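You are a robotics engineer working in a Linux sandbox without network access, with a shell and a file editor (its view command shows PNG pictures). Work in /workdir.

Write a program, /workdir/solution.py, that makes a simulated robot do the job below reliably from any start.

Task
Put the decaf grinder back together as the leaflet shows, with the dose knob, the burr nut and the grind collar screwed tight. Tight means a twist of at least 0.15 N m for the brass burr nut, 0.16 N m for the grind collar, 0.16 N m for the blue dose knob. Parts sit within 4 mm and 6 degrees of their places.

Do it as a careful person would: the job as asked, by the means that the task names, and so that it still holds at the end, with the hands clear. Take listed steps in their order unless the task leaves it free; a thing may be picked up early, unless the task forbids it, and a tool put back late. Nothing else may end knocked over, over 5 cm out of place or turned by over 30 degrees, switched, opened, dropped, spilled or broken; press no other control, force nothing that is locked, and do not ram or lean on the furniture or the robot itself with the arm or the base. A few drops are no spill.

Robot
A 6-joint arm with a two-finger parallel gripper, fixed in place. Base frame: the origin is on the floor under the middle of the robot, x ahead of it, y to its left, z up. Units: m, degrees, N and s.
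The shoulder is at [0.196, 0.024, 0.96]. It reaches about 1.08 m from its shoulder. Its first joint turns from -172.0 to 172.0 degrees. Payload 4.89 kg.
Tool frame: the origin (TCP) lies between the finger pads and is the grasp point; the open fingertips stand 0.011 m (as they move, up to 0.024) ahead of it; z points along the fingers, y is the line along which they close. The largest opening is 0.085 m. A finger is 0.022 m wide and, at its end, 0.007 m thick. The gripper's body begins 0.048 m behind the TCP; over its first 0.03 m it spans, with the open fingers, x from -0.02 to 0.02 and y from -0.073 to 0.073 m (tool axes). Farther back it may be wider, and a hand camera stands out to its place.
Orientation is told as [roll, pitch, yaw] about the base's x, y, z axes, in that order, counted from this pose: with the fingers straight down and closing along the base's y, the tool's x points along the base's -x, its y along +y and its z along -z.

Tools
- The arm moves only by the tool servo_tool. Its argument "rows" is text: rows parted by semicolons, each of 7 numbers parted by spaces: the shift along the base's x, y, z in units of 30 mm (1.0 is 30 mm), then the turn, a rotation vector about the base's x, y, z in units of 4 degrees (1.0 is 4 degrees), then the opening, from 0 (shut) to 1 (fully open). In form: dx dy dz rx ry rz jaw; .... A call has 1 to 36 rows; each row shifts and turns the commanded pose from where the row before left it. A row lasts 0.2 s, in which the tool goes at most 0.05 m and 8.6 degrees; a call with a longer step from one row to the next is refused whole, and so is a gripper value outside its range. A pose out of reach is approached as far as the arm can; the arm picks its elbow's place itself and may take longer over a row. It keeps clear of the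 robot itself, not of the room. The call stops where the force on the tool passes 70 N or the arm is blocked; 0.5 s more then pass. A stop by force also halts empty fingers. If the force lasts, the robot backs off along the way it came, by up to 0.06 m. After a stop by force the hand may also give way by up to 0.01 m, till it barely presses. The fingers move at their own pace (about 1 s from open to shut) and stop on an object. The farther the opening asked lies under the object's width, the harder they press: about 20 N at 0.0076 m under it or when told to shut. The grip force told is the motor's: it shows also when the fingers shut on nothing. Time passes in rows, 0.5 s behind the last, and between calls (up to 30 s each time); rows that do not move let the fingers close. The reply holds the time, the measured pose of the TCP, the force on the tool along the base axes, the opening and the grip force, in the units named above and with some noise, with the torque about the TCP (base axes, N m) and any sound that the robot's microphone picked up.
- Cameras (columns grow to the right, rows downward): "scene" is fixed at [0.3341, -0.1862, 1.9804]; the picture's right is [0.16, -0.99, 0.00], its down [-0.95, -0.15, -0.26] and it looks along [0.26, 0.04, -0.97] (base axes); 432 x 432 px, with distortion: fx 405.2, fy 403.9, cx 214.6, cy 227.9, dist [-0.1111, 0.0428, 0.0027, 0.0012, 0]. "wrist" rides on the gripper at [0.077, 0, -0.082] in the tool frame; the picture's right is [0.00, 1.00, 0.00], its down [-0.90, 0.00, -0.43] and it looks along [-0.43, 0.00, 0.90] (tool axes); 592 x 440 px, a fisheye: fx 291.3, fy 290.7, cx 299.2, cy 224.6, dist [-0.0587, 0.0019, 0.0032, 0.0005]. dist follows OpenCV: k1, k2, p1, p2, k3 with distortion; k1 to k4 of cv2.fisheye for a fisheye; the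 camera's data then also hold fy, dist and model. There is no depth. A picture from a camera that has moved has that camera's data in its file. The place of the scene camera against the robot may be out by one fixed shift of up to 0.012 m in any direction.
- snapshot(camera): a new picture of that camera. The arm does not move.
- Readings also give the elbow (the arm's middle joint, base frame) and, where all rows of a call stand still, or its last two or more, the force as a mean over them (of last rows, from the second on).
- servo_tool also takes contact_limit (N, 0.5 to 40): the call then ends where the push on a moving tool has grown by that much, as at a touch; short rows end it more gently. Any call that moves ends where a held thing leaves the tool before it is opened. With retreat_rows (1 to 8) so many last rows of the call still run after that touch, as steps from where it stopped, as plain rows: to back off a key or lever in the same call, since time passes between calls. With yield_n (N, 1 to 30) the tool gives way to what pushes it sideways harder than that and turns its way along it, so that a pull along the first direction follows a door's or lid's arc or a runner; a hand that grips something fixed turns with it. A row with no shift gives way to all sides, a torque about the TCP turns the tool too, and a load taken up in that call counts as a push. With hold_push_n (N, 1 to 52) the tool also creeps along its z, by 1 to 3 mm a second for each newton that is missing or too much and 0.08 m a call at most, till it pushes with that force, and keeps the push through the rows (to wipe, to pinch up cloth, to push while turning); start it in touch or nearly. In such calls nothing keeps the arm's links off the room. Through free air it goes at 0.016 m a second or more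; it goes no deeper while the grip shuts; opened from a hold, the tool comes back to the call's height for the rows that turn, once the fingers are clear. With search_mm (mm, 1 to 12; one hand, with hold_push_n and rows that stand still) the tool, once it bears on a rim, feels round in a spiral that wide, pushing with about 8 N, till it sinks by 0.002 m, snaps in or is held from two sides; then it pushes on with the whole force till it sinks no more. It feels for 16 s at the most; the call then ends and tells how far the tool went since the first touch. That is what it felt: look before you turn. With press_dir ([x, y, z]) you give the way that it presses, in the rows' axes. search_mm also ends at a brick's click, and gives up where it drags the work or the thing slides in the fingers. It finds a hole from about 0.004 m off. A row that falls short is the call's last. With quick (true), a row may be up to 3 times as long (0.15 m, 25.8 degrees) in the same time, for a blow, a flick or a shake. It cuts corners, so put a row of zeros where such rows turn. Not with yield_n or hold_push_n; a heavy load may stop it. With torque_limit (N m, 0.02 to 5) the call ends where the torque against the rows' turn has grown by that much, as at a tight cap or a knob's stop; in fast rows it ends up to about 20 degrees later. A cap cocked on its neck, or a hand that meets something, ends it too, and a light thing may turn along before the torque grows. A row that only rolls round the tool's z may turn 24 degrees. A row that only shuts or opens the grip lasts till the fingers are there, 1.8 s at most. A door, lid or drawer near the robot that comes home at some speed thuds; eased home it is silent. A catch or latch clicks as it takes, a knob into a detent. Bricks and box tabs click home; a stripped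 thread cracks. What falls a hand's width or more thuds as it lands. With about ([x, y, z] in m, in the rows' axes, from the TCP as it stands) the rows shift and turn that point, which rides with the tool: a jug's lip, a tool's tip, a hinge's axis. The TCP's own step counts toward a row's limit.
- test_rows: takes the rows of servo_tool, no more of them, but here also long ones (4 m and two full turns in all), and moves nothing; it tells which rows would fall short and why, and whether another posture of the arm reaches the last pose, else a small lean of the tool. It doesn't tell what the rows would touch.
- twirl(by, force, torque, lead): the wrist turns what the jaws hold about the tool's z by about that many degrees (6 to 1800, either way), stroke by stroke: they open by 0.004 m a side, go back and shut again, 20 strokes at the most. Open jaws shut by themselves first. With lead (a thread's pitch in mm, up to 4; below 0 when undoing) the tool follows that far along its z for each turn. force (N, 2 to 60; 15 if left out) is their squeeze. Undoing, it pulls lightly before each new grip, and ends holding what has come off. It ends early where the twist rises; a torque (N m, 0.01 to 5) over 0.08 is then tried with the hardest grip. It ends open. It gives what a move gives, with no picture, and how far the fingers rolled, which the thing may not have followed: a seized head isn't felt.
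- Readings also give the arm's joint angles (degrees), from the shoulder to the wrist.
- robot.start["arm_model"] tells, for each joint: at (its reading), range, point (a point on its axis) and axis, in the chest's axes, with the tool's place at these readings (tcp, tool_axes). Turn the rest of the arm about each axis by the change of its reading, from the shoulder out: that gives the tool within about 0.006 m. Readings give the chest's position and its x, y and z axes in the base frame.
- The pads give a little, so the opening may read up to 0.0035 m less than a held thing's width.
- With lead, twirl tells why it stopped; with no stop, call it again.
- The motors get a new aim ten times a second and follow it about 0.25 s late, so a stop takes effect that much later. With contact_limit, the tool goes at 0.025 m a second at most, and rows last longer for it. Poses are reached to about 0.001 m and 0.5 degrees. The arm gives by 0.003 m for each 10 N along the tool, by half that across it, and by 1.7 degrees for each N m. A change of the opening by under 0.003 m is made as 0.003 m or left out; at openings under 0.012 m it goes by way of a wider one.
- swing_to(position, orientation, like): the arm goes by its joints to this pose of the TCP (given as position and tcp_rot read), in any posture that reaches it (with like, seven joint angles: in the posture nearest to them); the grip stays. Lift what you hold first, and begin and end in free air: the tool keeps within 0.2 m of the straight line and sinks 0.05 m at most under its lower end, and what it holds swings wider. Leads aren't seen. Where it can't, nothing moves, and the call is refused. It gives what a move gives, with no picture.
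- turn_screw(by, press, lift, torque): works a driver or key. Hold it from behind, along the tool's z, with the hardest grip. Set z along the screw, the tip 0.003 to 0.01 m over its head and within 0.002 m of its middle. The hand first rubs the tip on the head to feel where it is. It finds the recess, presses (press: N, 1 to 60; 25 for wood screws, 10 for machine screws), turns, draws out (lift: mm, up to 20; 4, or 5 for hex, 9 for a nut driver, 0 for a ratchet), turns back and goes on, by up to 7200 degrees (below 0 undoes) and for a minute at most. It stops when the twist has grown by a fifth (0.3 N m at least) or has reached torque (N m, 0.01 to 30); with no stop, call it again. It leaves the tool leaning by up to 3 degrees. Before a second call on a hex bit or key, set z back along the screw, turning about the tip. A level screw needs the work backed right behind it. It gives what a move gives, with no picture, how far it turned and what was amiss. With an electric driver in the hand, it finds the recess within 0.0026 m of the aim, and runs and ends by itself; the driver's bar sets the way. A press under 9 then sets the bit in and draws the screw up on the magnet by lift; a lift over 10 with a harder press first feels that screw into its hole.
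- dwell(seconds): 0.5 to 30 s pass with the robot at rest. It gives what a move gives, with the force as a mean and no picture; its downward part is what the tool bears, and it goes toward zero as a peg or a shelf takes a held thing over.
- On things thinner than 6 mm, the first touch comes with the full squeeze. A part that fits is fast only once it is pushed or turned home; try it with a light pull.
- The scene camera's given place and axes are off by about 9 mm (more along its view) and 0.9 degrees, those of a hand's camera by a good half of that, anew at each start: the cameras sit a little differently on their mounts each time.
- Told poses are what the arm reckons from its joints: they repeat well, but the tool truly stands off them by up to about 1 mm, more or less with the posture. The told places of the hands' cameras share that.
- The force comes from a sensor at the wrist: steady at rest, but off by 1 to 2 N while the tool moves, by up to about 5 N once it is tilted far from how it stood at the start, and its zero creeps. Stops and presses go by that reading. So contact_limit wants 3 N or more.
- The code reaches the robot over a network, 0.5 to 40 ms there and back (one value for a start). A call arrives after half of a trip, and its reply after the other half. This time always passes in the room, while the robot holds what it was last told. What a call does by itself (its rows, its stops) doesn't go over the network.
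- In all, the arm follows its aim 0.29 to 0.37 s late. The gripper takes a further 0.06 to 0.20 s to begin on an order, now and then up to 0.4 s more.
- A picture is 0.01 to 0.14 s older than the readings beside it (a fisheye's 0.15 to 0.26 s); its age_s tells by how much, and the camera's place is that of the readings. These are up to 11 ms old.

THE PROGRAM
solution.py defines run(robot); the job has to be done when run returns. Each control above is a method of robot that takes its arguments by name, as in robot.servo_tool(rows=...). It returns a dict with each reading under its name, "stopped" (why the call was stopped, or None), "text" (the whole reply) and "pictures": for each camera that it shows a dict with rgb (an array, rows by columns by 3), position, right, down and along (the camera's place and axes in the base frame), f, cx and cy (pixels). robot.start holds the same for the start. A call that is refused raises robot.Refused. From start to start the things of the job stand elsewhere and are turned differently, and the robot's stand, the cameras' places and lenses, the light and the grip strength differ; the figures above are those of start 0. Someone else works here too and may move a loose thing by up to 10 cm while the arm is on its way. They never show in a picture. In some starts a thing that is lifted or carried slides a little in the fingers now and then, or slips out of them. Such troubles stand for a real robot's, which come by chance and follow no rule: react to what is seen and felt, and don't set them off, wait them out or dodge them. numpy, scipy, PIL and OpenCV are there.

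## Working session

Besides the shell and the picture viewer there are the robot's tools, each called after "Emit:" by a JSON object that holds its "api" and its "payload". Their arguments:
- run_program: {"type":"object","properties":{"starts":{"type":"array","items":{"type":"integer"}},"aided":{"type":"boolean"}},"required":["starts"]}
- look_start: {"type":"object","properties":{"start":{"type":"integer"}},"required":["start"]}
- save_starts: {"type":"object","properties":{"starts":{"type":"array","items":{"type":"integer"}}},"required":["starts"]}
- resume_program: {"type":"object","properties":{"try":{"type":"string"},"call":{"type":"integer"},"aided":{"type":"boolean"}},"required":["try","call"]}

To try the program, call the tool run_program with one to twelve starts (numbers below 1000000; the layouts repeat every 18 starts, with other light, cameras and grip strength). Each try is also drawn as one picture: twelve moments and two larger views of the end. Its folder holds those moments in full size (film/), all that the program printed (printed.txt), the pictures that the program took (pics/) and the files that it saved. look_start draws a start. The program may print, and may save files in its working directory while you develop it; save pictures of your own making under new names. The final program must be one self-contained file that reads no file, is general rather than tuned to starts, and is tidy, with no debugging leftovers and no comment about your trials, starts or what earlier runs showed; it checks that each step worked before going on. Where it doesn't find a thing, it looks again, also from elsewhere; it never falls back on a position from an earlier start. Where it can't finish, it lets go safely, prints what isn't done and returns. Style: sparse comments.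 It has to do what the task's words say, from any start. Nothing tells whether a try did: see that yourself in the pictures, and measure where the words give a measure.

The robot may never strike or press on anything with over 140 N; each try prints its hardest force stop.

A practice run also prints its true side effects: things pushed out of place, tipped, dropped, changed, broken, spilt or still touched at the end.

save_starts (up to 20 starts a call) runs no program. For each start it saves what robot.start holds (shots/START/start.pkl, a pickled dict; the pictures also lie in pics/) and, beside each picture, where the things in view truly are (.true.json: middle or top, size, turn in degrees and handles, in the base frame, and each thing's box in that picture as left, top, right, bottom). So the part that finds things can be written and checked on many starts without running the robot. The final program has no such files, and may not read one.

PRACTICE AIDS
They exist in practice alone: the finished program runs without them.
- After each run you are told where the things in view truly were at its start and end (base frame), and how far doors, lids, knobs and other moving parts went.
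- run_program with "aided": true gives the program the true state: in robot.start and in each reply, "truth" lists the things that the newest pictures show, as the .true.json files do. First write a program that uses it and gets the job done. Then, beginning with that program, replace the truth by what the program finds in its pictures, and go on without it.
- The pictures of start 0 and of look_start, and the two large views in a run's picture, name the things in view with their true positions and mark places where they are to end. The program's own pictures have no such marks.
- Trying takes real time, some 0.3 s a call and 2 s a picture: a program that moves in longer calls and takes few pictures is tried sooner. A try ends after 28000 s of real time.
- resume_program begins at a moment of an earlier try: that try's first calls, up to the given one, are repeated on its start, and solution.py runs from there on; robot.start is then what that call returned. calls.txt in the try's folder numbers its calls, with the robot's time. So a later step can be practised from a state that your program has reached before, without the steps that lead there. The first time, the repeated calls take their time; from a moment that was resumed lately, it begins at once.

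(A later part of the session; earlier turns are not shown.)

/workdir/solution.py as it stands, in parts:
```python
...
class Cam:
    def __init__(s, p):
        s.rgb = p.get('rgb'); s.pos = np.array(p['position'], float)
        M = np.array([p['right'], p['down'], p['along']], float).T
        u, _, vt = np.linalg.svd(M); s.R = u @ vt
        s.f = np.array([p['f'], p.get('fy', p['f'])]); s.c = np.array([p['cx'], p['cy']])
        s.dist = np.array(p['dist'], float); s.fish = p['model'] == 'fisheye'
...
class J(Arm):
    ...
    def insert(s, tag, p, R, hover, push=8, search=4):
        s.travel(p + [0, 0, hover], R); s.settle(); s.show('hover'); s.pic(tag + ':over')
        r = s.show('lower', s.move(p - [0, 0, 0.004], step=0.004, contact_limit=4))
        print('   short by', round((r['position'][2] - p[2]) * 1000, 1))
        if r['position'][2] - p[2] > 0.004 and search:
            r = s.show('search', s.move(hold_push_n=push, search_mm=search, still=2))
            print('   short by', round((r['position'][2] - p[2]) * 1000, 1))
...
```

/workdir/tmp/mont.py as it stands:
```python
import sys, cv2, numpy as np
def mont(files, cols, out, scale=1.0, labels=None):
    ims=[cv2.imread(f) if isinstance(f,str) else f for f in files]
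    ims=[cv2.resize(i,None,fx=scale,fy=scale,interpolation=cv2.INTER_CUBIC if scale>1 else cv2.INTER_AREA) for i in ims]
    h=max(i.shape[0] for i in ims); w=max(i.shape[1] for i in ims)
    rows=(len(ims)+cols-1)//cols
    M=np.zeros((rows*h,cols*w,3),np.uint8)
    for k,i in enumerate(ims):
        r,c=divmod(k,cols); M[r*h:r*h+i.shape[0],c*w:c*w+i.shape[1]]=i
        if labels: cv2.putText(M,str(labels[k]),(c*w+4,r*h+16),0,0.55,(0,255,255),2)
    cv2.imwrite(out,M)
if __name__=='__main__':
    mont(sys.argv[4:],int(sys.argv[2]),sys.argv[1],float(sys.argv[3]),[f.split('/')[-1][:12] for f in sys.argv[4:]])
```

View /workdir/tmp/a.png

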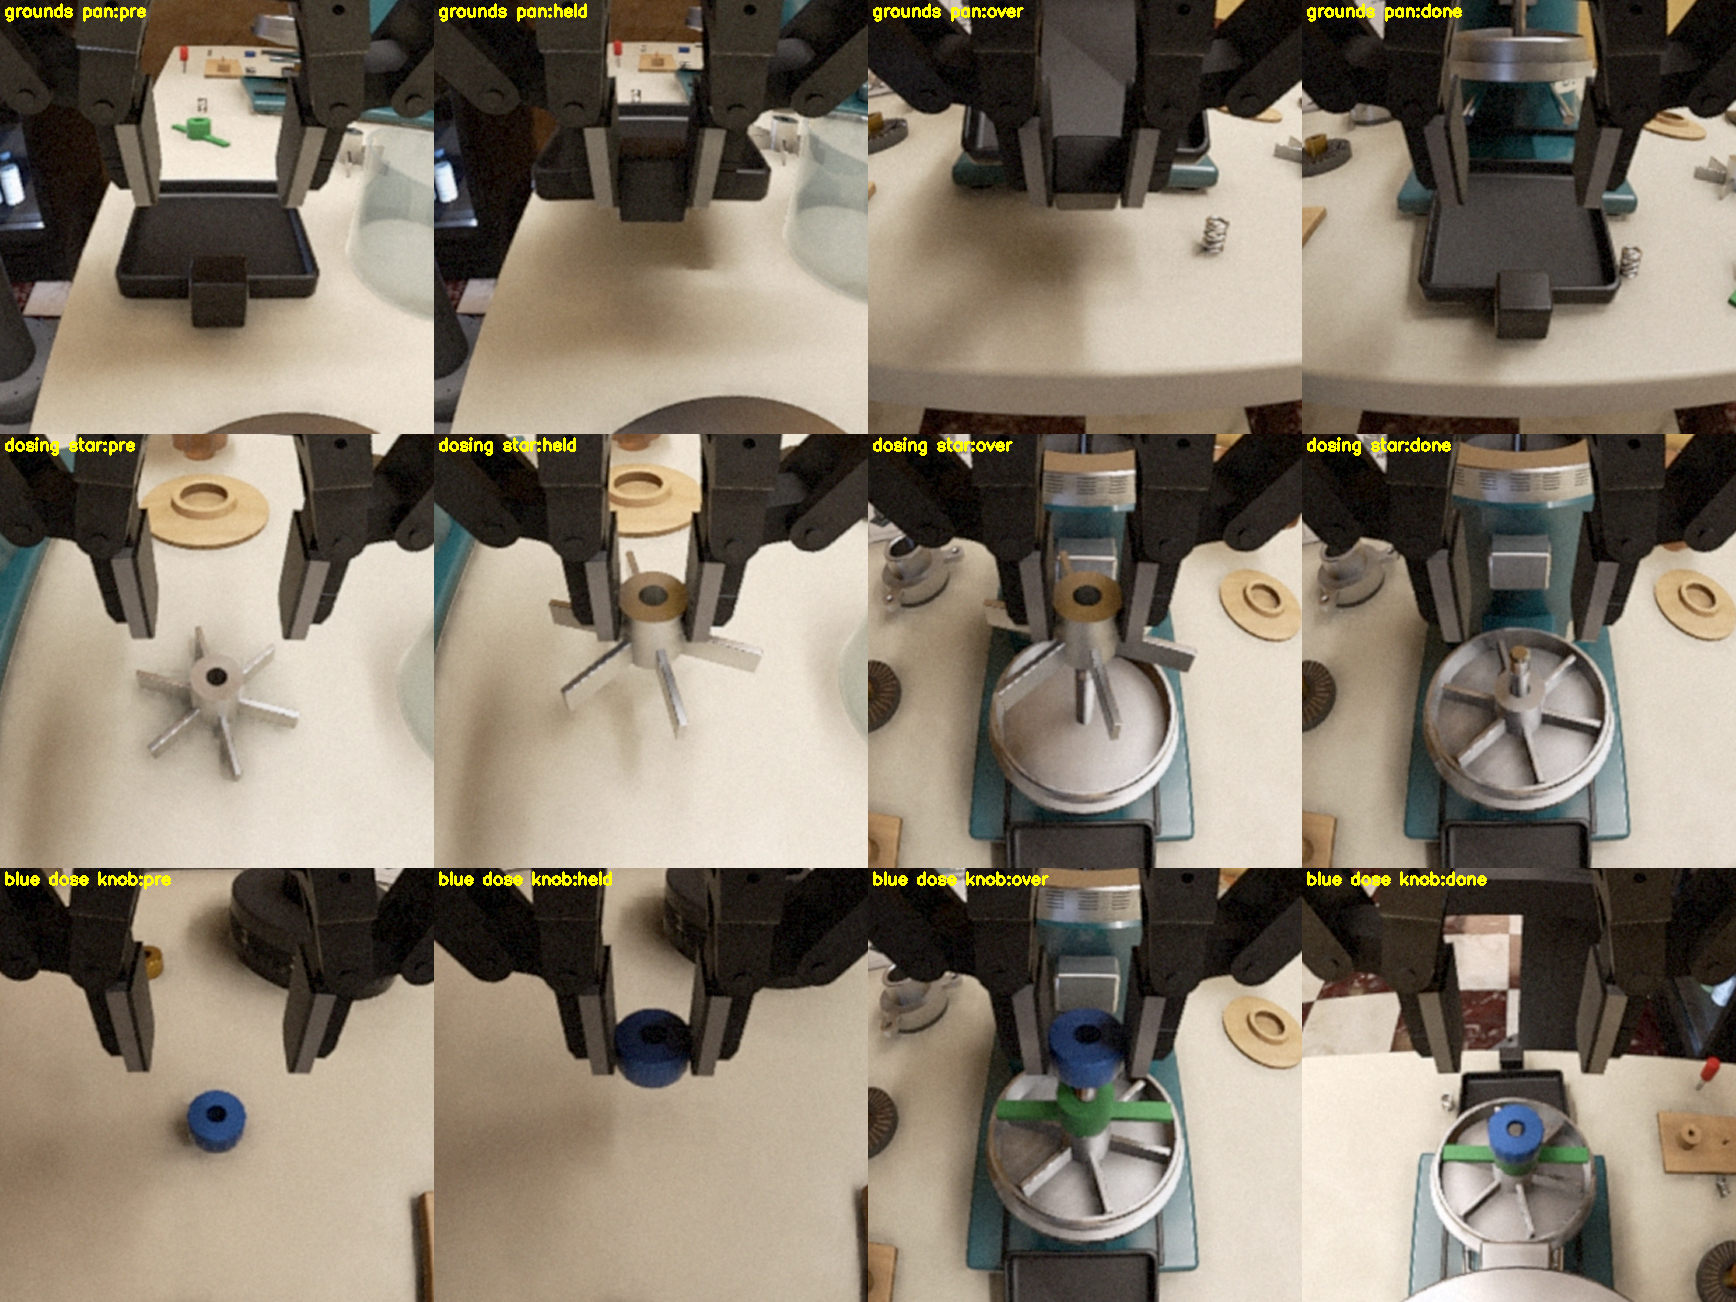

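```bash
cd /workdir
mkdir -p src dev && cat > build.py <<'E'
import sys, glob
parts = [open(f).read().strip('\n') for f in sorted(glob.glob('src/*.py'))] + [open(f).read().strip('\n') for f in sys.argv[1:]]
open('solution.py', 'w').write('\n\n\n'.join(parts) + '\n')
open('sol.py', 'w').write('\n\n\n'.join(open(f).read().strip('\n') for f in sorted(glob.glob('src/*.py'))) + '\n')
E
cat > src/10_base.py <<'E'
"""Assembles the decaf grinder as its leaflet shows, guided by the hand camera and by touch."""
import math

import cv2
import numpy as np
from scipy.spatial.transform import Rotation

MM = 0.001
UP = np.array([0.0, 0.0, 1.0])
FINGERS_DOWN = np.diag([-1.0, 1.0, -1.0])
LENS = np.array([0.077, 0.0, -0.082])
FULL_GAP = 0.085


class Trouble(Exception):
    """A step went wrong in a way that a new attempt may mend."""


class GiveUp(Exception):
    """The job cannot be carried on."""


def vec(x, y, z=0.0):
    return np.array([x, y, z], float)


def norm(v):
    return float(np.linalg.norm(v))


def unit(v):
    return np.asarray(v, float) / max(norm(v), 1e-12)


def wrap(angle, period=360.0):
    return (angle + period / 2) % period - period / 2


def heading(v):
    return math.degrees(math.atan2(v[1], v[0]))


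def toward(yaw):
    return vec(math.cos(math.radians(yaw)), math.sin(math.radians(yaw)))


def spin(axis, degrees):
    return cv2.Rodrigues(np.asarray(axis, float) * math.radians(degrees))[0]


def angle_between(a, b):
    return math.degrees(math.acos(np.clip(unit(a) @ unit(b), -1, 1)))


def tool_axes(yaw, lean=0.0):
    """Fingers down, the camera looking toward yaw; lean tips the fingers that way too."""
    return spin(UP, yaw) @ spin((0, 1, 0), -lean) @ FINGERS_DOWN


def tip_reach(gap):
    """How far the fingertips stand ahead of the TCP."""
    return float(np.interp(gap / MM, (0, 12, 25, 42, 59, 72, 85), (24.2, 24.4, 24.1, 22.3, 19.2, 15.7, 11.1))) * MM


class Pose:
    def __init__(self, p=(0, 0, 0), R=np.eye(3)):
        self.p, self.R = np.array(p, float), R

    def __call__(self, points):
        return np.asarray(points, float) @ self.R.T + self.p

    def __mul__(self, other):
        return Pose(self(other.p), self.R @ other.R)

    def inv(self):
        return Pose(-self.p @ self.R, self.R.T)

    def moved(self, shift):
        return Pose(self.p + shift, self.R)

    def turned(self, R, about):
        return Pose(R @ (self.p - about) + about, R @ self.R)

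    @property
    def yaw(self):
        return heading(self.R[:, 0])

    @property
    def axis(self):
        return self.R[:, 2]

    @property
    def tilt(self):
        return angle_between(self.axis, UP)
E
cat > src/20_shapes.py <<'E'
class Round:
    """A cylinder or cone about a vertical axis, with an optional bore; given in mm."""

    def __init__(self, z0, z1, r, top=None, bore=0.0, wall=None, at=(0, 0), tone=None):
        self.z0, self.z1, self.tone = z0 * MM, z1 * MM, tone
        self.at = vec(*at) * MM
        self.outer = np.array([r, r if top is None else top]) * MM
        self.inner = np.full(2, bore * MM) if wall is None else self.outer - wall * MM

    def holds(self, P, margin=0.0):
        r, z = np.hypot(P[..., 0] - self.at[0], P[..., 1] - self.at[1]), P[..., 2]
        t = np.clip((z - self.z0) / (self.z1 - self.z0), 0, 1)
        inside = (z > self.z0 - margin) & (z < self.z1 + margin)
        inside &= r < self.outer[0] + t * (self.outer[1] - self.outer[0]) + margin
        if self.inner.any():
            inside &= r > self.inner[0] + t * (self.inner[1] - self.inner[0]) - margin
        return inside

    def ring(self, r, z, step):
        a = np.linspace(0, 2 * np.pi, int(np.clip(2 * np.pi * r / step, 12, 72)), endpoint=False)
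        out = np.c_[np.cos(a), np.sin(a), 0 * a]
        return self.at + z * UP + r * out, np.cross(UP, out)

    def edges(self, eye, step):
        found = [self.ring(r, z, step) for radii in (self.outer, self.inner)
                 for r, z in zip(radii, (self.z0, self.z1)) if r > 0]
        d = eye - self.at
        r_eye = self.outer[0] + (d[2] - self.z0) / (self.z1 - self.z0) * (self.outer[1] - self.outer[0])
        cosine = r_eye / max(math.hypot(d[0], d[1]), 1e-9)
        if abs(cosine) < 1:
            for side in (-1, 1):
                out = toward(heading(d) + side * math.degrees(math.acos(cosine)))
                found.append(segment(self.at + out * self.outer[0] + self.z0 * UP,
                                     self.at + out * self.outer[1] + self.z1 * UP, step))
        return found

    def skin(self, step):
        n = max(1, int((self.z1 - self.z0) / step))
        rings = [(self.outer[0] + t * (self.outer[1] - self.outer[0]), self.z0 + t * (self.z1 - self.z0))
                 for t in (np.arange(n) + 0.5) / n]
        for k, z in enumerate((self.z0, self.z1)):
            n = max(1, int((self.outer[k] - self.inner[k]) / step))
            rings += [(self.inner[k] + t * (self.outer[k] - self.inner[k]), z) for t in (np.arange(n) + 0.5) / n]
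        return np.vstack([self.ring(r, z, step)[0] for r, z in rings])


class Block:
    """A box, turned by yaw about the vertical axis; given in mm."""

    def __init__(self, xs, ys, zs, yaw=0.0, tone=None):
        self.span = np.sort(np.array([xs, ys, zs], float), axis=1) * MM
        self.R, self.tone = spin(UP, yaw), tone

    def holds(self, P, margin=0.0):
        Q = P @ self.R
        return ((Q > self.span[:, 0] - margin) & (Q < self.span[:, 1] + margin)).all(-1)

    def edges(self, eye, step):
        found = []
        for k in range(3):
            for i, j in ((0, 0), (0, 1), (1, 0), (1, 1)):
                ends = np.zeros((2, 3))
                ends[:, k] = self.span[k]
                ends[:, k - 1], ends[:, k - 2] = self.span[k - 1, i], self.span[k - 2, j]
                found.append(segment(*ends @ self.R.T, step))
        return found

    def skin(self, step):
        counts = np.maximum(1, np.ptp(self.span, axis=1) // step).astype(int)
        inner = [lo + (np.arange(n) + 0.5) / n * (hi - lo) for (lo, hi), n in zip(self.span, counts)]
        faces = [np.stack(np.meshgrid(*inner[:k], self.span[k], *inner[k + 1:]), -1).reshape(-1, 3) for k in range(3)]
        return np.vstack(faces) @ self.R.T


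def segment(a, b, step):
    n = max(1, int(norm(b - a) / step))
    return a + ((np.arange(n) + 0.5) / n)[:, None] * (b - a), np.tile(unit(b - a), (n, 1))


class Shape:
    """A union of rounds and blocks."""

    def __init__(self, *solids, step=2.5, clear=False):
        self.solids, self.step, self.clear = solids, step * MM, clear
        skins = [s.skin(self.step) for s in solids]
        self.skin = np.vstack(skins)
        self.tones = np.concatenate([[s.tone or ''] * len(k) for s, k in zip(solids, skins)])
        self.corners = np.vstack([p for s in solids for p, _ in s.edges(UP, self.step)])
        self.middle = (self.corners.min(0) + self.corners.max(0)) / 2
        self.radius = np.linalg.norm(self.corners - self.middle, axis=1).max()
        self.height = self.corners[:, 2].max()

    def holds(self, P, margin=0.0):
        return np.any([s.holds(P, margin) for s in self.solids], axis=0)

    def hides(self, P, eye):
        if self.clear:
            return np.zeros(len(P), bool)
        rays = eye - P
        rays /= np.linalg.norm(rays, axis=1, keepdims=True)
        steps = np.geomspace(0.8 * MM, 2 * self.radius, 36)
        return self.holds(P[:, None] + steps[:, None] * rays[:, None], -0.1 * MM).any(1)

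    def outline(self, eye):
        """Points and directions of the edges that show from eye."""
        P, T = map(np.vstack, zip(*[e for s in self.solids for e in s.edges(eye, self.step)]))
        shown = ~self.hides(P, eye)
        return P[shown], T[shown]


def finger_shape(gap):
    """The hand in the tool frame."""
    half, tip = gap / MM / 2, tip_reach(gap) / MM
    solids = [Round(-170, -68, 40), Block((-20, 20), (-68, 68), (-100, -50))]
    for s in (-1, 1):
        solids += [Block((-11, 11), (s * half, s * (half + 7.5)), (tip - 38, tip)),
                   Block((-8, 8), (s * (half + 7), s * (half + 16)), (tip - 38, tip - 9)),
                   Block((-15, 15), (s * half, s * (half + 34)), (tip - 60, tip - 34)),
                   Block((-20, 20), (s * max(half - 8, 2), s * min(half + 48, 74)), (-75, tip - 52))]
    return Shape(*solids, step=6)


# The grinder's frame lies on the table under the tower; x points from the doser to the tower.
DOSER = vec(-120, 0) * MM
BOSS = vec(0, -68) * MM
POSTS = [toward(a) * 44 * MM for a in (0, 120, 240)]
GRINDER = Shape(
    Block((-170, 140), (-72, 72), (5, 18)),
    Block((55, 128), (-40, 40), (18, 45)),
    Block((-80, -50), (-22, 22), (72, 92)),
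    Block((-70, -52), (-16, 16), (120, 145)),
    Round(18, 168, 55),
    Round(168, 171, 53),
    Round(171, 188, 53, bore=35),
    Round(171, 208, 3.6),
    Round(147, 173, 9, bore=4, at=(0, -68)),
    Round(84, 95, 47, at=(-120, 0)),
    Round(95, 108, 43, bore=40, at=(-120, 0)),
    Round(95, 148, 3.6, at=(-120, 0)),
    *[Round(188, 212, 2.5, at=p[:2] / MM) for p in POSTS], step=4)
E
cat > src/30_view.py <<'E'
class View:
    """A picture of the hand's fisheye camera, with the tool's pose and opening at that time."""

    def __init__(self, picture, tool, gap, mount=None):
        self.rgb, self.tool, self.gap = picture['rgb'], tool, gap
        u, _, vt = np.linalg.svd(np.array([picture[k] for k in ('right', 'down', 'along')], float).T)
        self.told = Pose(picture['position'], u @ vt)
        self.camera = self.told * (mount or Pose())
        self.focal = np.array([picture['f'], picture.get('fy', picture['f'])])
        self.centre = np.array([picture['cx'], picture['cy']])
        self.dist = picture['dist']
        self.soft = cv2.GaussianBlur(np.sqrt(self.rgb.astype(np.float32) / 255), (0, 0), 0.8)
        self.cache = {}

    def lens(self, Q):
        x, y, z = Q[..., 0], Q[..., 1], Q[..., 2]
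        r = np.hypot(x, y) + 1e-12
        t = np.minimum(np.arctan2(r, z), 1.7)
        k, s = self.dist, t * t
        g = t * (1 + s * (k[0] + s * (k[1] + s * (k[2] + s * k[3])))) / r
        return np.stack([x * g, y * g], -1) * self.focal + self.centre

    def project(self, P):
        return self.lens((P - self.camera.p) @ self.camera.R)

    def rays(self, uv):
        q = (np.asarray(uv, float) - self.centre) / self.focal
        d = np.linalg.norm(q, axis=-1, keepdims=True) + 1e-12
        k, t = self.dist, d
        for _ in range(8):
            s = t * t
            t = d / (1 + s * (k[0] + s * (k[1] + s * (k[2] + s * k[3]))))
        return np.concatenate([q * np.sin(t) / d, np.cos(t)], -1) @ self.camera.R.T

    def at_height(self, uv, z):
        d = self.rays(uv)
        return self.camera.p + d * ((z - self.camera.p[2]) / np.minimum(d[..., 2:], -1e-3))

    def paint(self, shape, pose, mask=None):
        """The pixels that a shape covers."""
        mask = np.zeros(self.rgb.shape[:2], np.uint8) if mask is None else mask
        for solid in shape.solids:
            uv = self.project(pose(np.vstack([p for p, _ in solid.edges(UP, 3 * MM)])))
            cv2.fillConvexPoly(mask, cv2.convexHull(np.round(uv * 8).astype(np.int32)), 1, shift=3)
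        return mask

    @property
    def free(self):
        """1 where the picture shows something other than the hand or the lens's rim."""
        if 'free' not in self.cache:
            rows, cols = self.rgb.shape[:2]
            hand = Shape(*finger_shape(self.gap).solids[1:], step=20)
            mask = 1 - cv2.dilate(self.paint(hand, self.tool), np.ones((3, 3), np.uint8))
            v, u = np.mgrid[:rows, :cols]
            mask[np.hypot(u - self.centre[0], v - self.centre[1]) > cols / 2 - 12] = 0
            mask[:3] = mask[-3:] = 0
            self.cache['free'] = mask
        return self.cache['free']

    def trace(self, uv, across, reach):
        """How far along `across` the strongest edge lies from each point, and its strength."""
        s = np.arange(-reach - 0.75, reach + 0.76, 0.25)
        line = uv[:, None] + s[:, None] * across[:, None]
        along = across[:, None, ::-1] * (1, -1)
        profile = sum(sample(self.soft, line + k * along, cv2.INTER_CUBIC) for k in (-1, 0, 1)) / 3
        slope = np.linalg.norm(profile[:, 4:] - profile[:, :-4], axis=2)
        peak = slope[:, 1:-1] * ((slope[:, 1:-1] >= slope[:, 2:]) & (slope[:, 1:-1] >= slope[:, :-2]))
        s = s[3:-3]
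        best = (peak * (1 - 0.5 * (s / (reach + 0.5)) ** 2)).argmax(1)
        return s[best], peak[np.arange(len(uv)), best]


def sample(image, uv, how=cv2.INTER_LINEAR):
    shape = uv.shape[:-1]
    flat = uv.reshape(-1, 2).astype(np.float32)
    padded = np.zeros((len(flat) // 1024 + 1, 1024, 2), np.float32)
    padded.reshape(-1, 2)[:len(flat)] = flat
    out = cv2.remap(image, padded, None, how)
    return out.reshape((-1,) + image.shape[2:])[:len(flat)].reshape(shape + image.shape[2:])


def across_edges(project, P, T):
    uv = project(P)
    t = project(P + T * 1e-4) - uv
    t /= np.linalg.norm(t, axis=-1, keepdims=True) + 1e-12
    return uv, t[..., ::-1] * (1, -1)


def fit_edges(targets, x, spread, reaches):
    """Moves model edges onto picture edges.

    Each target is (view, place, outline): place(x) is the model's pose in the camera's frame, and
    outline(eye) gives its edges. spread is how far each unknown may be expected from its first value.
    Returns the unknowns and the share of edge points that were matched.
    """
    x0, spread = np.array(x, float), np.array(spread, float)
    x, share = x0.copy(), 0.0
    for reach in reaches:
        matches, total = [], 0
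        for view, place, outline, masked in targets:
            pose = place(x)
            P, T = outline(pose.inv().p)
            uv, across = across_edges(lambda Q: view.lens(pose(Q)), P, T)
            if masked is not None:
                shown = sample(masked, uv, cv2.INTER_NEAREST) > 0
                P, uv, across = P[shown], uv[shown], across[shown]
            if len(P):
                shift, strength = view.trace(uv, across, reach)
                good = strength > 0.012
                total += len(P)
                matches.append((view, place, P[good], (uv + shift[:, None] * across)[good], across[good],
                                np.minimum(strength[good] / 0.04, 1)))
        if sum(len(m[2]) for m in matches) < 8:
            return x, 0.0

        def misses(y):
            return np.concatenate([((v.lens(place(y)(P)) - hit) * across).sum(1)
                                   for v, place, P, hit, across, _ in matches])

        trust = np.concatenate([m[5] for m in matches])
        r = misses(x)
        J = np.stack([(misses(x + d * 0.01) - r) / 0.01 for d in np.diag(spread)], 1)
        step = np.zeros(len(x))
        for width in np.geomspace(reach / 2, max(reach / 5, 0.4), 5):
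            w = trust / (1 + ((r + J @ step) / width) ** 2)
            step = -np.linalg.solve(J.T @ (J * w[:, None]) + np.eye(len(x)), J.T @ (w * r) + (x - x0) / spread)
        x = x + step * spread
        share = float((abs(r + J @ step) < 0.8).sum() / total)
    return x, share
E
cat > src/40_grinder.py <<'E'
def find_grinder(view, table):
    """The rough pose of the teal base plate, from its outline on the table; None if it is not seen."""
    cell = 5 * MM
    x, y = np.meshgrid(np.arange(0.1, 1.3, cell), np.arange(-1.0, 1.0, cell))
    uv = view.project(np.stack([x, y, 0 * x + table + 15 * MM], -1))
    rgb = sample(view.soft, uv) ** 2
    seen = sample(view.free, uv, cv2.INTER_NEAREST) > 0
    white = np.percentile(rgb[seen], 85, axis=0)
    r, g, b = np.moveaxis(rgb / white, -1, 0)
    teal = (seen & (g > 1.15 * r + 0.01) & (b > 1.3 * r + 0.01) & (b > g) & (r < 0.5)).astype(np.float32)
    light = (seen & (np.minimum(r, g) > 0.55)).astype(np.float32)
    u, v = np.meshgrid(*[np.arange(-44, 45) * cell] * 2)
    best = (0.0, None, None)
    for yaw in range(-90, 90, 3):
        c, s, _ = toward(yaw)
        out = np.maximum(abs(u * c + v * s) - 155 * MM, abs(v * c - u * s) - 72 * MM)
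        rim, around = (out < 0) & (out > -25 * MM), (out > 3 * MM) & (out < 25 * MM)
        score = (cv2.filter2D(teal - 0.5 * light, -1, rim / rim.sum())
                 + cv2.filter2D(0.5 * light - teal, -1, around / around.sum()))
        k = np.unravel_index(score.argmax(), score.shape)
        if score[k] > best[0]:
            best = (score[k], vec(x[k], y[k], table), yaw)
    if best[0] < 0.55:
        return None

    def edge_share(pose):
        target = (view, lambda q: view.camera.inv() * pose.moved(vec(*q)), GRINDER.outline, view.free)
        return fit_edges([target], (0, 0), (5 * MM, 5 * MM), (4, 2, 1.5))[1]

    return max((Pose(best[1] + toward(yaw) * 15 * MM, spin(UP, yaw)) for yaw in (best[2], best[2] + 180)),
               key=edge_share)
E
python3 build.py && cat > tmp/t1.py <<'E'
import sys,pickle,time; sys.path.insert(0,'.'); sys.path.insert(0,'tmp')
from sol import *
from mont import mont
def mkview(r,st,mount=None):
    return View(r['pictures']['wrist'],Pose(st['position'],Rotation.from_euler('xyz',st['tcp_rot'],degrees=True).as_matrix()@FINGERS_DOWN),st['finger_gap'],mount)
def draw(v,items,scale=2,free=True):
    im=(255*(v.rgb[...,::-1]/255.)**0.7).astype(np.uint8); im=cv2.resize(im,None,fx=scale,fy=scale,interpolation=cv2.INTER_CUBIC)
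    for sh,pose in items:
        P,T=sh.outline(pose.inv()(v.camera.p)); 
        for u in (v.project(pose(P))+0.5)*scale-0.5: cv2.circle(im,(int(round(u[0])),int(round(u[1]))),0 if scale<3 else 1,(0,0,255),-1)
    if free:
        cs,_=cv2.findContours(cv2.resize(v.free,None,fx=scale,fy=scale,interpolation=0),cv2.RETR_LIST,cv2.CHAIN_APPROX_NONE); cv2.drawContours(im,cs,-1,(0,255,0),1)
    return im[::-1,::-1].copy()
E
python3 - <<'E'
exec(open('tmp/t1.py').read())
ims=[]
for i in range(18):
    d=pickle.load(open(f'shots/{i}/start.pkl','rb')); v=mkview(d,d); t=time.time()
    g=find_grinder(v,0.74); print(i,None if g is None else (g.p.round(3),round(g.yaw)),round(time.time()-t,1))
    ims.append(draw(v,[(GRINDER,g)] if g else [],1))
mont(ims[:12],4,'tmp/a.png',0.8)
E
```

```text
0 (array([ 0.715, -0.1  ,  0.74 ]), 0) 0.7
1 (array([ 0.516, -0.515,  0.74 ]), -42) 0.7
2 (array([0.81, 0.  , 0.74]), 0) 0.6
3 (array([ 0.77, -0.05,  0.74]), 0) 0.6
4 None 0.5
5 None 0.5
6 None 0.5
7 None 0.5
8 None 0.5
9 (array([ 0.86, -0.06,  0.74]), 0) 0.6
10 None 0.5
11 None 0.5
12 (array([ 0.646, -0.366,  0.74 ]), -45) 0.6
13 None 0.5
14 None 0.5
15 (array([0.615, 0.01 , 0.74 ]), 0) 0.7
16 (array([ 0.86 , -0.045,  0.74 ]), 0) 0.6
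17 (array([0.775, 0.005, 0.74 ]), 0) 0.6
```

View /workdir/tmp/a.png

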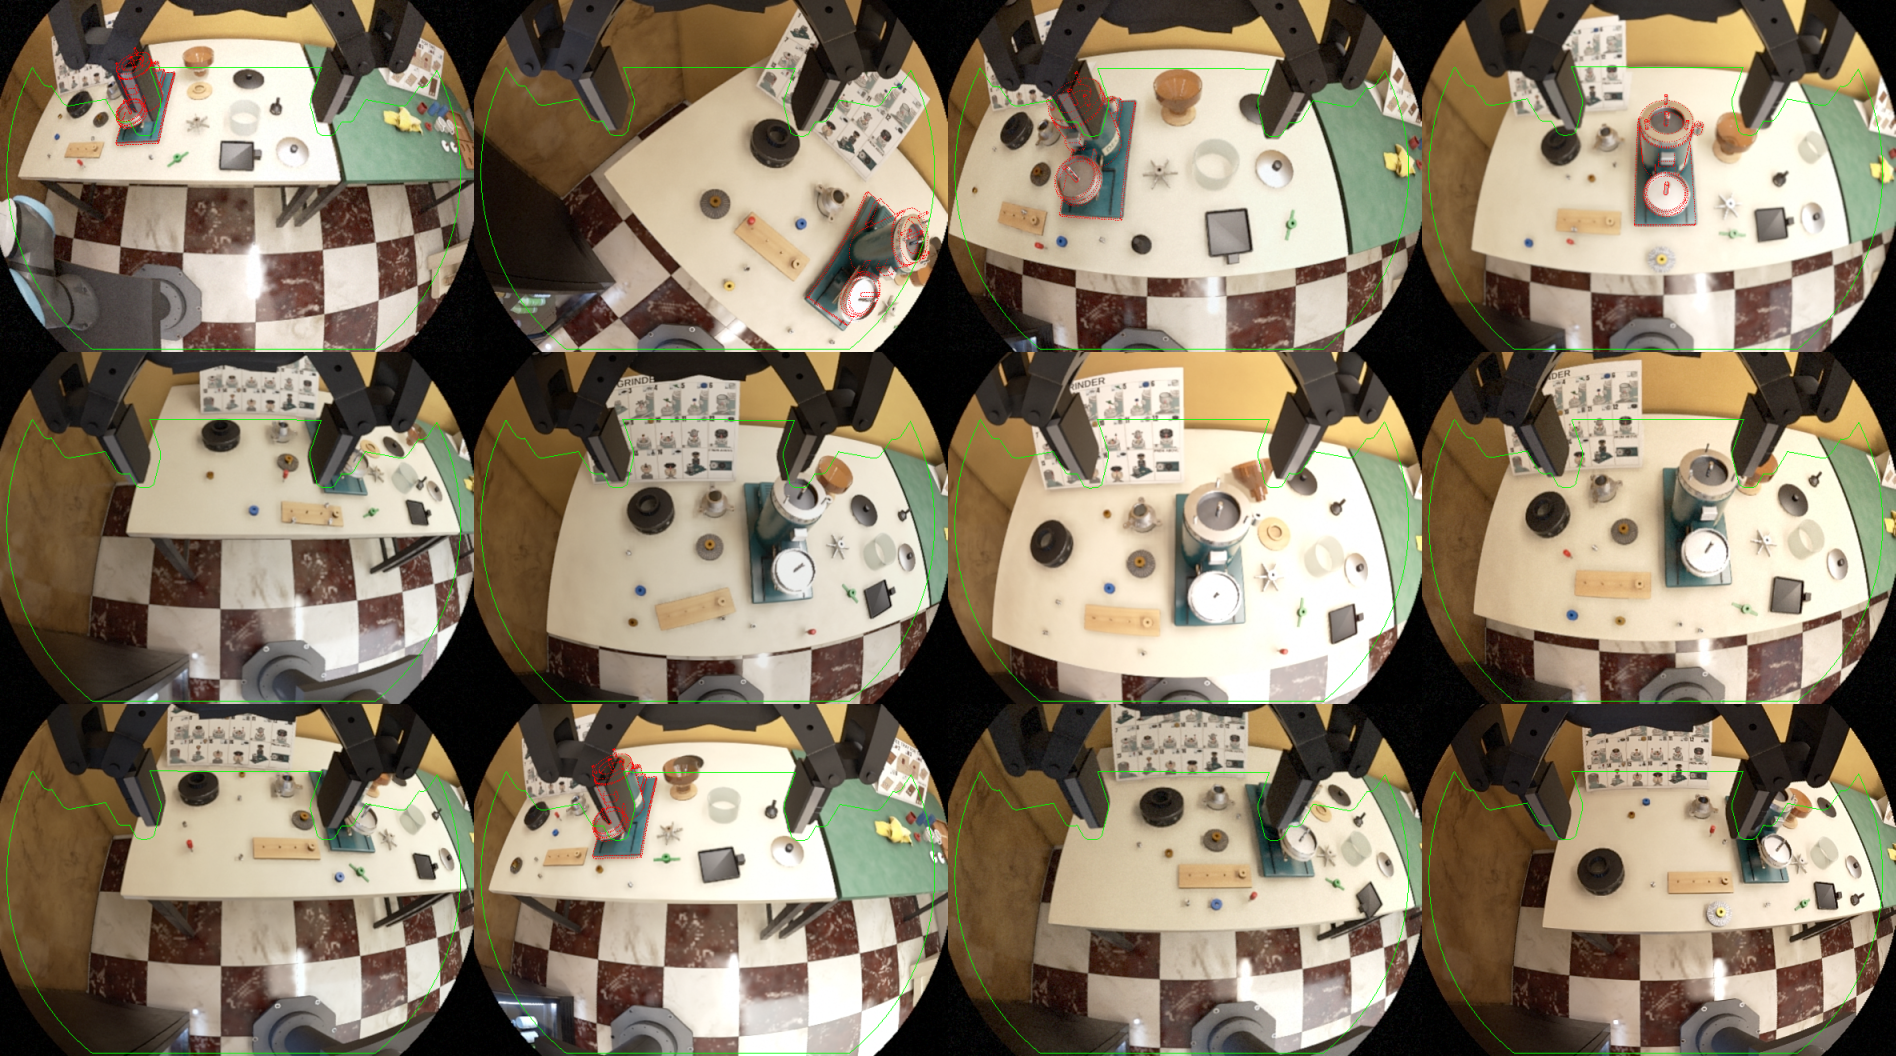

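```bash
cd /workdir && python3 - <<'E'
import re
s=open('src/40_grinder.py').read()
s=s.replace("""    light = (seen & (np.minimum(r, g) > 0.55)).astype(np.float32)
""","""    teal = np.maximum(teal, 0.6 * (seen & (r < 0.3) & (g > 0.95 * r)))
    light = (seen & (np.minimum(r, g) > 0.45)).astype(np.float32)
""").replace("np.maximum(teal, 0.6 * (seen & (r < 0.3) & (g > 0.95 * r)))","np.maximum(teal, np.float32(0.6) * (seen & (r < 0.3) & (g > 0.95 * r)))")
open('src/40_grinder.py','w').write(s)
s=open('src/20_shapes.py').read()
a=s.index("    solids = [Round(-170"); b=s.index("    return Shape(*solids, step=6)")
s=s[:a]+"""    solids = [Round(-170, -68, 40), Block((-25, 25), (-40, 40), (-100, -70))]
    for s in (-1, 1):
        solids += [Block((-11, 11), (s * half, s * (half + 7.5)), (tip - 38, tip)),
                   Block((-7.5, 7.5), (s * (half + 7), s * (half + 15)), (tip - 38, tip - 10)),
                   Block((-14, 14), (s * half, s * (half + 31)), (tip - 56, tip - 37)),
                   Block((-19, 19), (s * max(half - 18, 6), s * min(half + 44, 73)), (-85, tip - 56))]
"""+s[b:]
open('src/20_shapes.py','w').write(s)
E
python3 build.py; python3 - <<'E'
exec(open('tmp/t1.py').read())
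for i in range(18):
    d=pickle.load(open(f'shots/{i}/start.pkl','rb')); v=mkview(d,d); t=time.time()
    g=find_grinder(v,0.74); print(i,None if g is None else (g.p.round(3).tolist(),round(g.yaw)),end='; ')
cal=np.load('tmp/cal0.npy'); M=Pose(cal[:3],cv2.Rodrigues(cal[3:])[0])
L=pickle.load(open('runs/006_start0/log.pkl','rb'))
ims=[]
for k in (4,5):
    v=mkview(L[k],L[k]['state'],M); ims.append(draw(v,[(Shape(*finger_shape(v.gap).solids[2:4],*finger_shape(v.gap).solids[6:8],step=1.5),v.tool)],3)[:700,400:1400])
d=pickle.load(open(f'shots/0/start.pkl','rb')); v=mkview(d,d,M); ims.append(draw(v,[(Shape(*finger_shape(v.gap).solids[2:4],*finger_shape(v.gap).solids[6:8],step=1.5),v.tool)],3)[:700,400:1400])
L=pickle.load(open('runs/004_start0/log.pkl','rb'))
v=mkview(L[1],dict(position=[0.6645, -0.1403, 1.0593],tcp_rot=[0.2, 0.0, 59.7],finger_gap=.0851),M); ims.append(draw(v,[(GRINDER,Pose([0.7203,-0.0998,0.74]))],3)[350:1050,400:1400])
mont(ims,2,'tmp/a.png',1)
E
```

```text
0 ([0.715, -0.1, 0.74], 0); 1 ([0.511, -0.516, 0.74], -45); 2 ([0.81, 0.0, 0.74], 0); 3 ([0.77, -0.05, 0.74], 0); 4 None; 5 ([0.72, -0.095, 0.74], 0); 6 None; 7 ([0.72, 0.06, 0.74], 0); 8 None; 9 ([0.86, -0.06, 0.74], 0); 10 ([0.78, -0.005, 0.74], 0); 11 None; 12 ([0.646, -0.366, 0.74], -45); 13 ([0.825, 0.005, 0.74], 0); 14 None; 15 ([0.615, 0.01, 0.74], 0); 16 ([0.86, -0.045, 0.74], 0); 17 ([0.775, 0.005, 0.74], 0); 
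```

View /workdir/tmp/a.png

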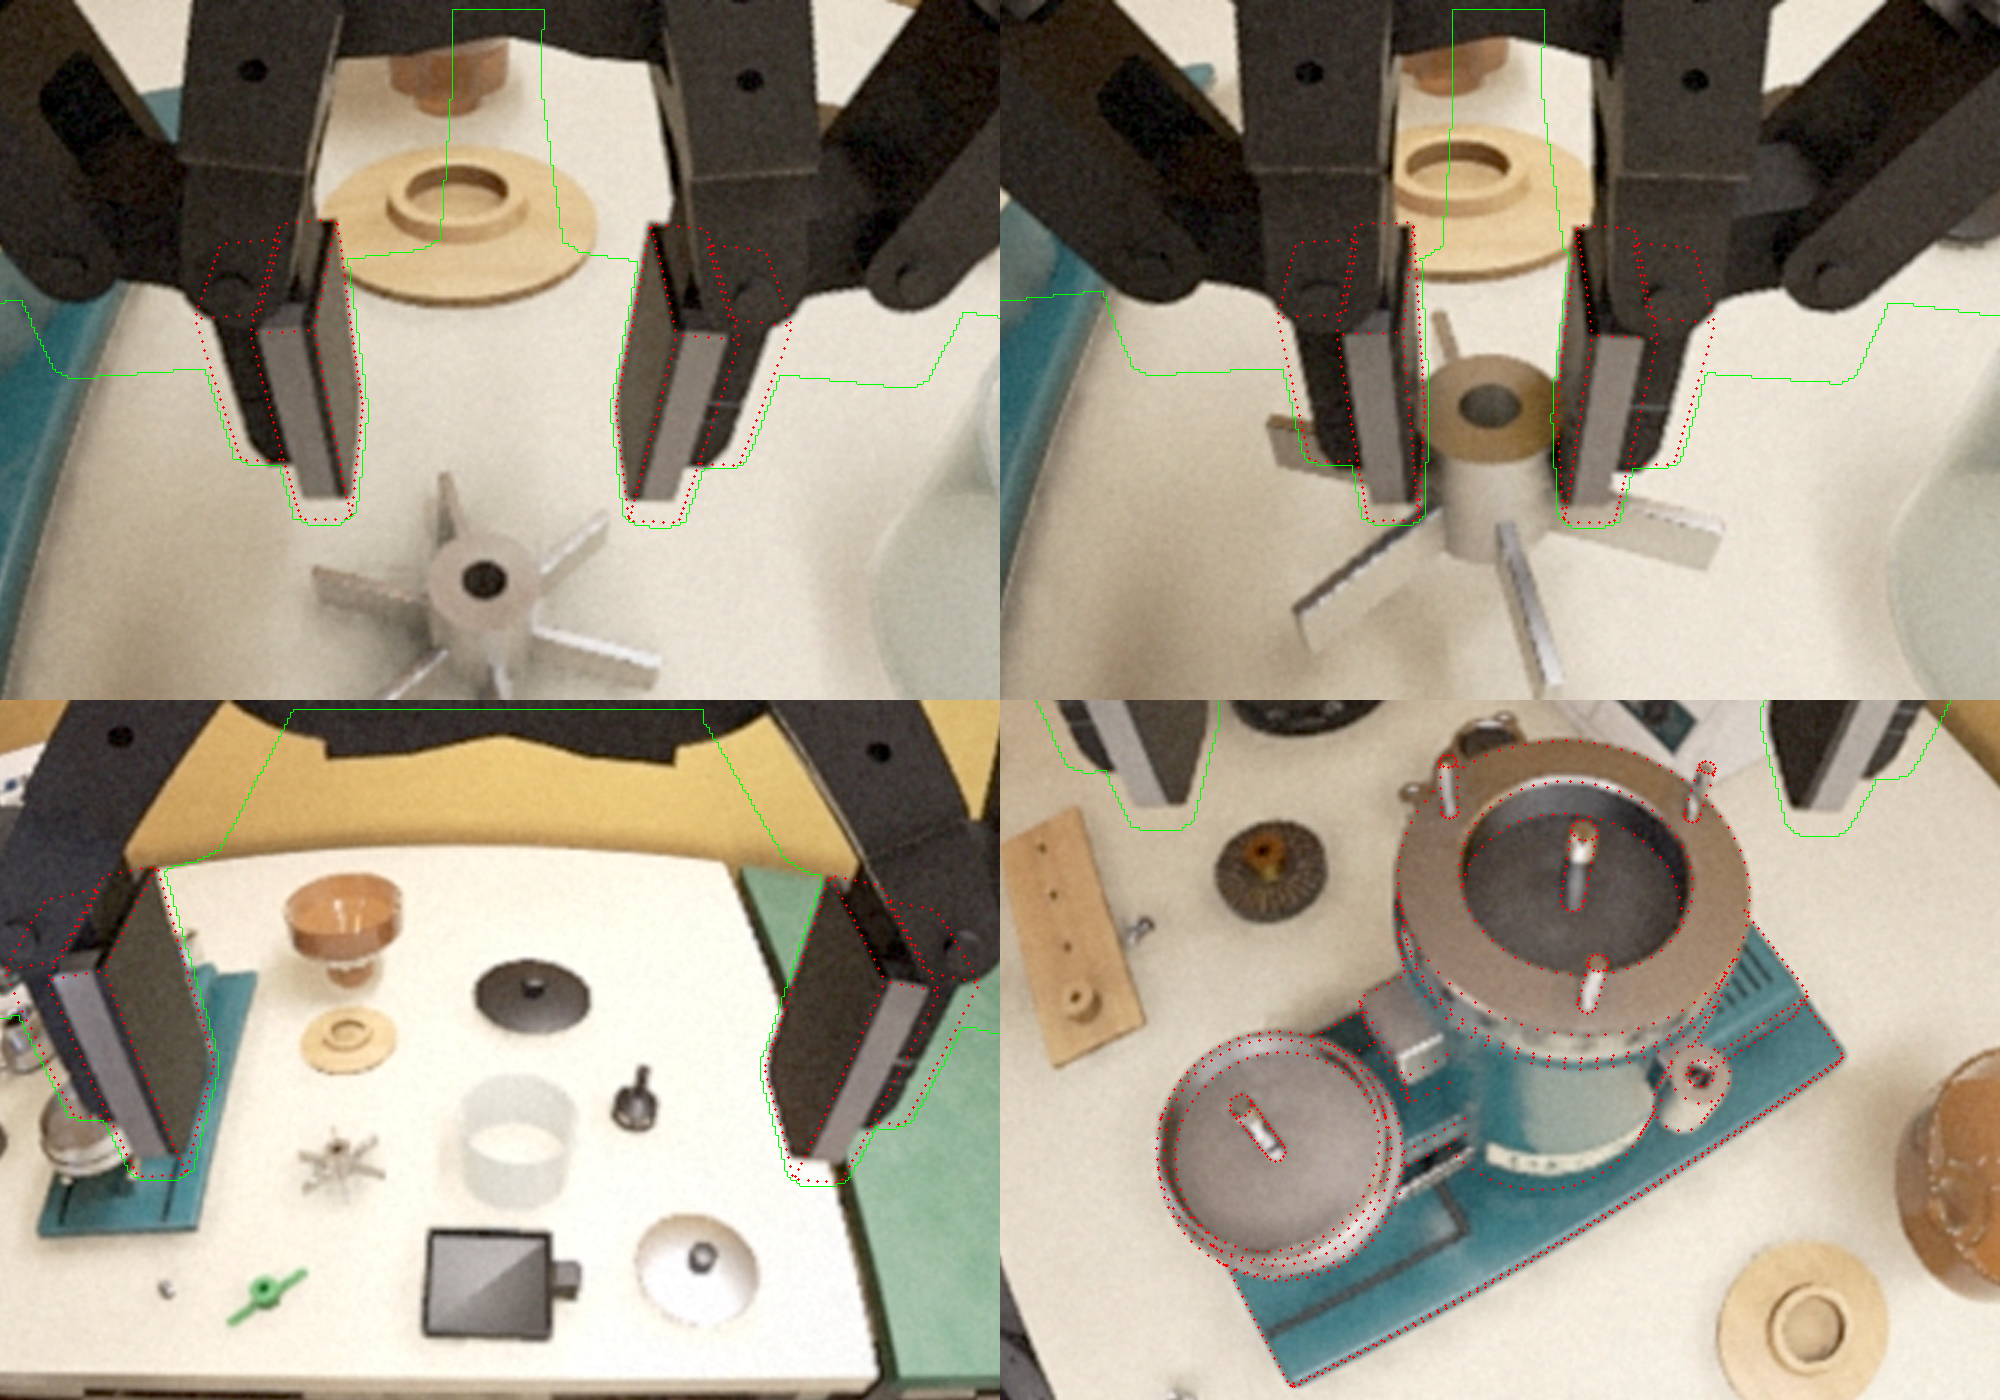

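```bash
cd /workdir
python3 - <<'E'
s=open('/workdir/src/20_shapes.py').read()
a=s.index("    solids = [Round(-170"); b=s.index("    return Shape(*solids, step=6)")
s=s[:a]+"""    solids = [Round(-170, -68, 40), Block((-20, 20), (-40, 40), (-100, -62))]
    for s in (-1, 1):
        solids += [Block((-11, 11), (s * half, s * (half + 7)), (tip - 38, tip - 3)),
                   Block((-7.5, 7.5), (s * half, s * (half + 7)), (tip - 3, tip)),
                   Block((-7.5, 7.5), (s * (half + 7), s * (half + 14)), (tip - 40, tip - 10)),
                   Block((-13, 13), (s * half, s * (half + 31)), (tip - 60, tip - 43)),
                   Block((-19, 19), (s * min(half, 12 + 0.3 * half), s * min(half + 44, 73)), (-85, tip - 60))]
"""+s[b:]
open('/workdir/src/20_shapes.py','w').write(s)
E
cat > src/50_hand.py <<'E'
def split_turn(R):
    """A tool orientation as the rotation vector that tips it and the yaw before that."""
    axis = np.cross(-UP, R[:, 2])
    tip = unit(axis) * math.radians(angle_between(-UP, R[:, 2]))
    return tip, heading((cv2.Rodrigues(-tip)[0] @ R @ FINGERS_DOWN)[:, 0])


class Hand:
    """Moves the tool through poses and takes its pictures."""

    def __init__(self, robot):
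        self.robot, self.reading = robot, robot.start
        self.jaw, self.mount = 1.0, Pose()
        model = robot.start['arm_model']
        self.column = np.array(model['point'][0]) * (1, 1, 0)
        self.wrist_offset = float((np.array(model['tcp']) - self.column) @ np.array(model['axis'][1]))

    @property
    def pose(self):
        R = Rotation.from_euler('xyz', self.reading['tcp_rot'], degrees=True).as_matrix()
        return Pose(self.reading['position'], R @ FINGERS_DOWN)

    @property
    def gap(self):
        return self.reading['finger_gap']

    def look(self):
        return View(self.robot.snapshot(camera='wrist')['pictures']['wrist'], self.pose, self.gap, self.mount)

    def easy_yaw(self, p):
        """The yaw at which the last joint stands in the middle of its range."""
        d = (p - self.column) * (1, 1, 0)
        return heading(d) - math.degrees(math.asin(np.clip(-self.wrist_offset / norm(d), -1, 1)))

    def twist(self, pose):
        return wrap(split_turn(pose.R)[1] - self.easy_yaw(pose.p))

    def rows(self, poses, step=0.048, turn=8.0, start=None):
        """Rows that lead straight from pose to pose, never rolling the wrist past its end."""
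        rows, a = [], start or self.pose
        for b in poses:
            tips = [split_turn(k.R)[0] for k in (a, b)]
            yaws = [self.easy_yaw(k.p) + self.twist(k) for k in (a, b)]
            swing = math.degrees(norm(tips[1] - tips[0])) + abs(yaws[1] - yaws[0])
            n = max(1, math.ceil(norm(b.p - a.p) / step), math.ceil(swing / turn))
            if rows:
                rows.append(np.zeros(6))
            last = a.R
            for t in np.arange(1, n + 1) / n:
                R = cv2.Rodrigues(tips[0] + t * (tips[1] - tips[0]))[0] @ tool_axes(yaws[0] + t * (yaws[1] - yaws[0]))
                rows.append(np.r_[(b.p - a.p) / n / 0.03, Rotation.from_matrix(R @ last.T).as_rotvec(degrees=True) / 4])
                last = R
            a = b
        return rows

    def text(self, rows):
        return '; '.join(' '.join(f'{v:.5f}' for v in (*row, self.jaw)) for row in rows)

    def send(self, rows, **options):
        """Runs the rows; returns why they stopped, if they did."""
        for i in range(0, len(rows), 36):
            self.reading = self.robot.servo_tool(rows=self.text(rows[i:i + 36]), **options)
            if self.reading['stopped']:
                break
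        return self.reading['stopped']

    def move(self, *poses, step=0.048, turn=8.0, rest=2, **options):
        return self.send(self.rows(poses, step, turn) + [np.zeros(6)] * rest, **options)

    def shift(self, by, step=0.02, **options):
        n = max(1, math.ceil(norm(by) / step))
        return self.send([np.r_[np.asarray(by) / n / 0.03, 0, 0, 0]] * n, **options)

    def can_reach(self, *poses):
        rows = self.rows(poses, step=0.15, turn=30.0)
        try:
            return 'would fall short' not in self.robot.test_rows(rows=self.text([r for r in rows if r.any()] or rows))
        except self.robot.Refused:
            return False

    def set_gap(self, gap):
        self.jaw = float(np.clip(gap / FULL_GAP, 0, 1))
        self.send([np.zeros(6)])
E
cat >> src/40_grinder.py <<'E'


def calibrate(views, grinder):
    """The grinder's pose and the camera's error on its mount, from views of the grinder."""
    def mount(x):
        return Pose(x[4:7], cv2.Rodrigues(x[7:])[0])

    def pose(x):
        return Pose(grinder.p + x[:3], spin(UP, x[3]) @ grinder.R)

    x = np.zeros(10)
    spread = [8 * MM, 8 * MM, 3 * MM, 3] + [5 * MM] * 3 + [0.01] * 3
    targets = [(v, lambda q, v=v: (v.told * mount(q)).inv() * pose(q), GRINDER.outline, v.free) for v in views]
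    x, share = fit_edges(targets, x, spread, (12, 10, 8, 6, 4, 3, 2, 1.5, 1.5))
    return pose(x), mount(x), share
E
cat > dev/collect.py <<'E'
import pickle, time
LOG = []
def _look(self, tag=''):
    r = self.robot.snapshot(camera='wrist')
    LOG.append(dict(pictures=r['pictures'], truth=r.get('truth'), tag=tag, state={k: v for k, v in self.reading.items() if k not in ('truth', 'pictures')}))
    return View(r['pictures']['wrist'], self.pose, self.gap, self.mount)
Hand.look = _look
def run(robot):
    try: job(robot)
    finally: pickle.dump(LOG, open('log.pkl', 'wb'))
def job(robot):
    h = Hand(robot); t0 = time.time()
    for y in (-0.12, -0.4, 0.15):
        h.move(Pose((0.62, y, 1.2), tool_axes(0)))
        v = h.look('over'); g = find_grinder(v, 0.74)
        if g: break
    V = []
    for p, yaw, lean in (((-60, 0, 300), 90, 0), ((-60, 0, 300), 0, 0), ((-60, 0, 300), -90, 0), ((-130, 0, 260), 0, 20)):
        h.move(g * Pose(vec(*p) * MM, tool_axes(yaw, lean))); V.append(h.look('cal'))
    g2, m, share = calibrate(V, g)
    print(g.p.round(3), g.yaw, '->', g2.p.round(4), round(g2.yaw, 2), (m.p * 1000).round(1), share)
    h.mount = m
    for x, y in ((-170, 130), (-170, 380), (50, 380), (50, 130), (50, -130), (50, -380), (-170, -380), (-170, -130)):
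        s = h.move(g2 * Pose(vec(x, y, 280) * MM, tool_axes(0))); h.look('survey')
        if s: print(s)
E
python3 build.py dev/collect.py
```

```text
(no output)
```

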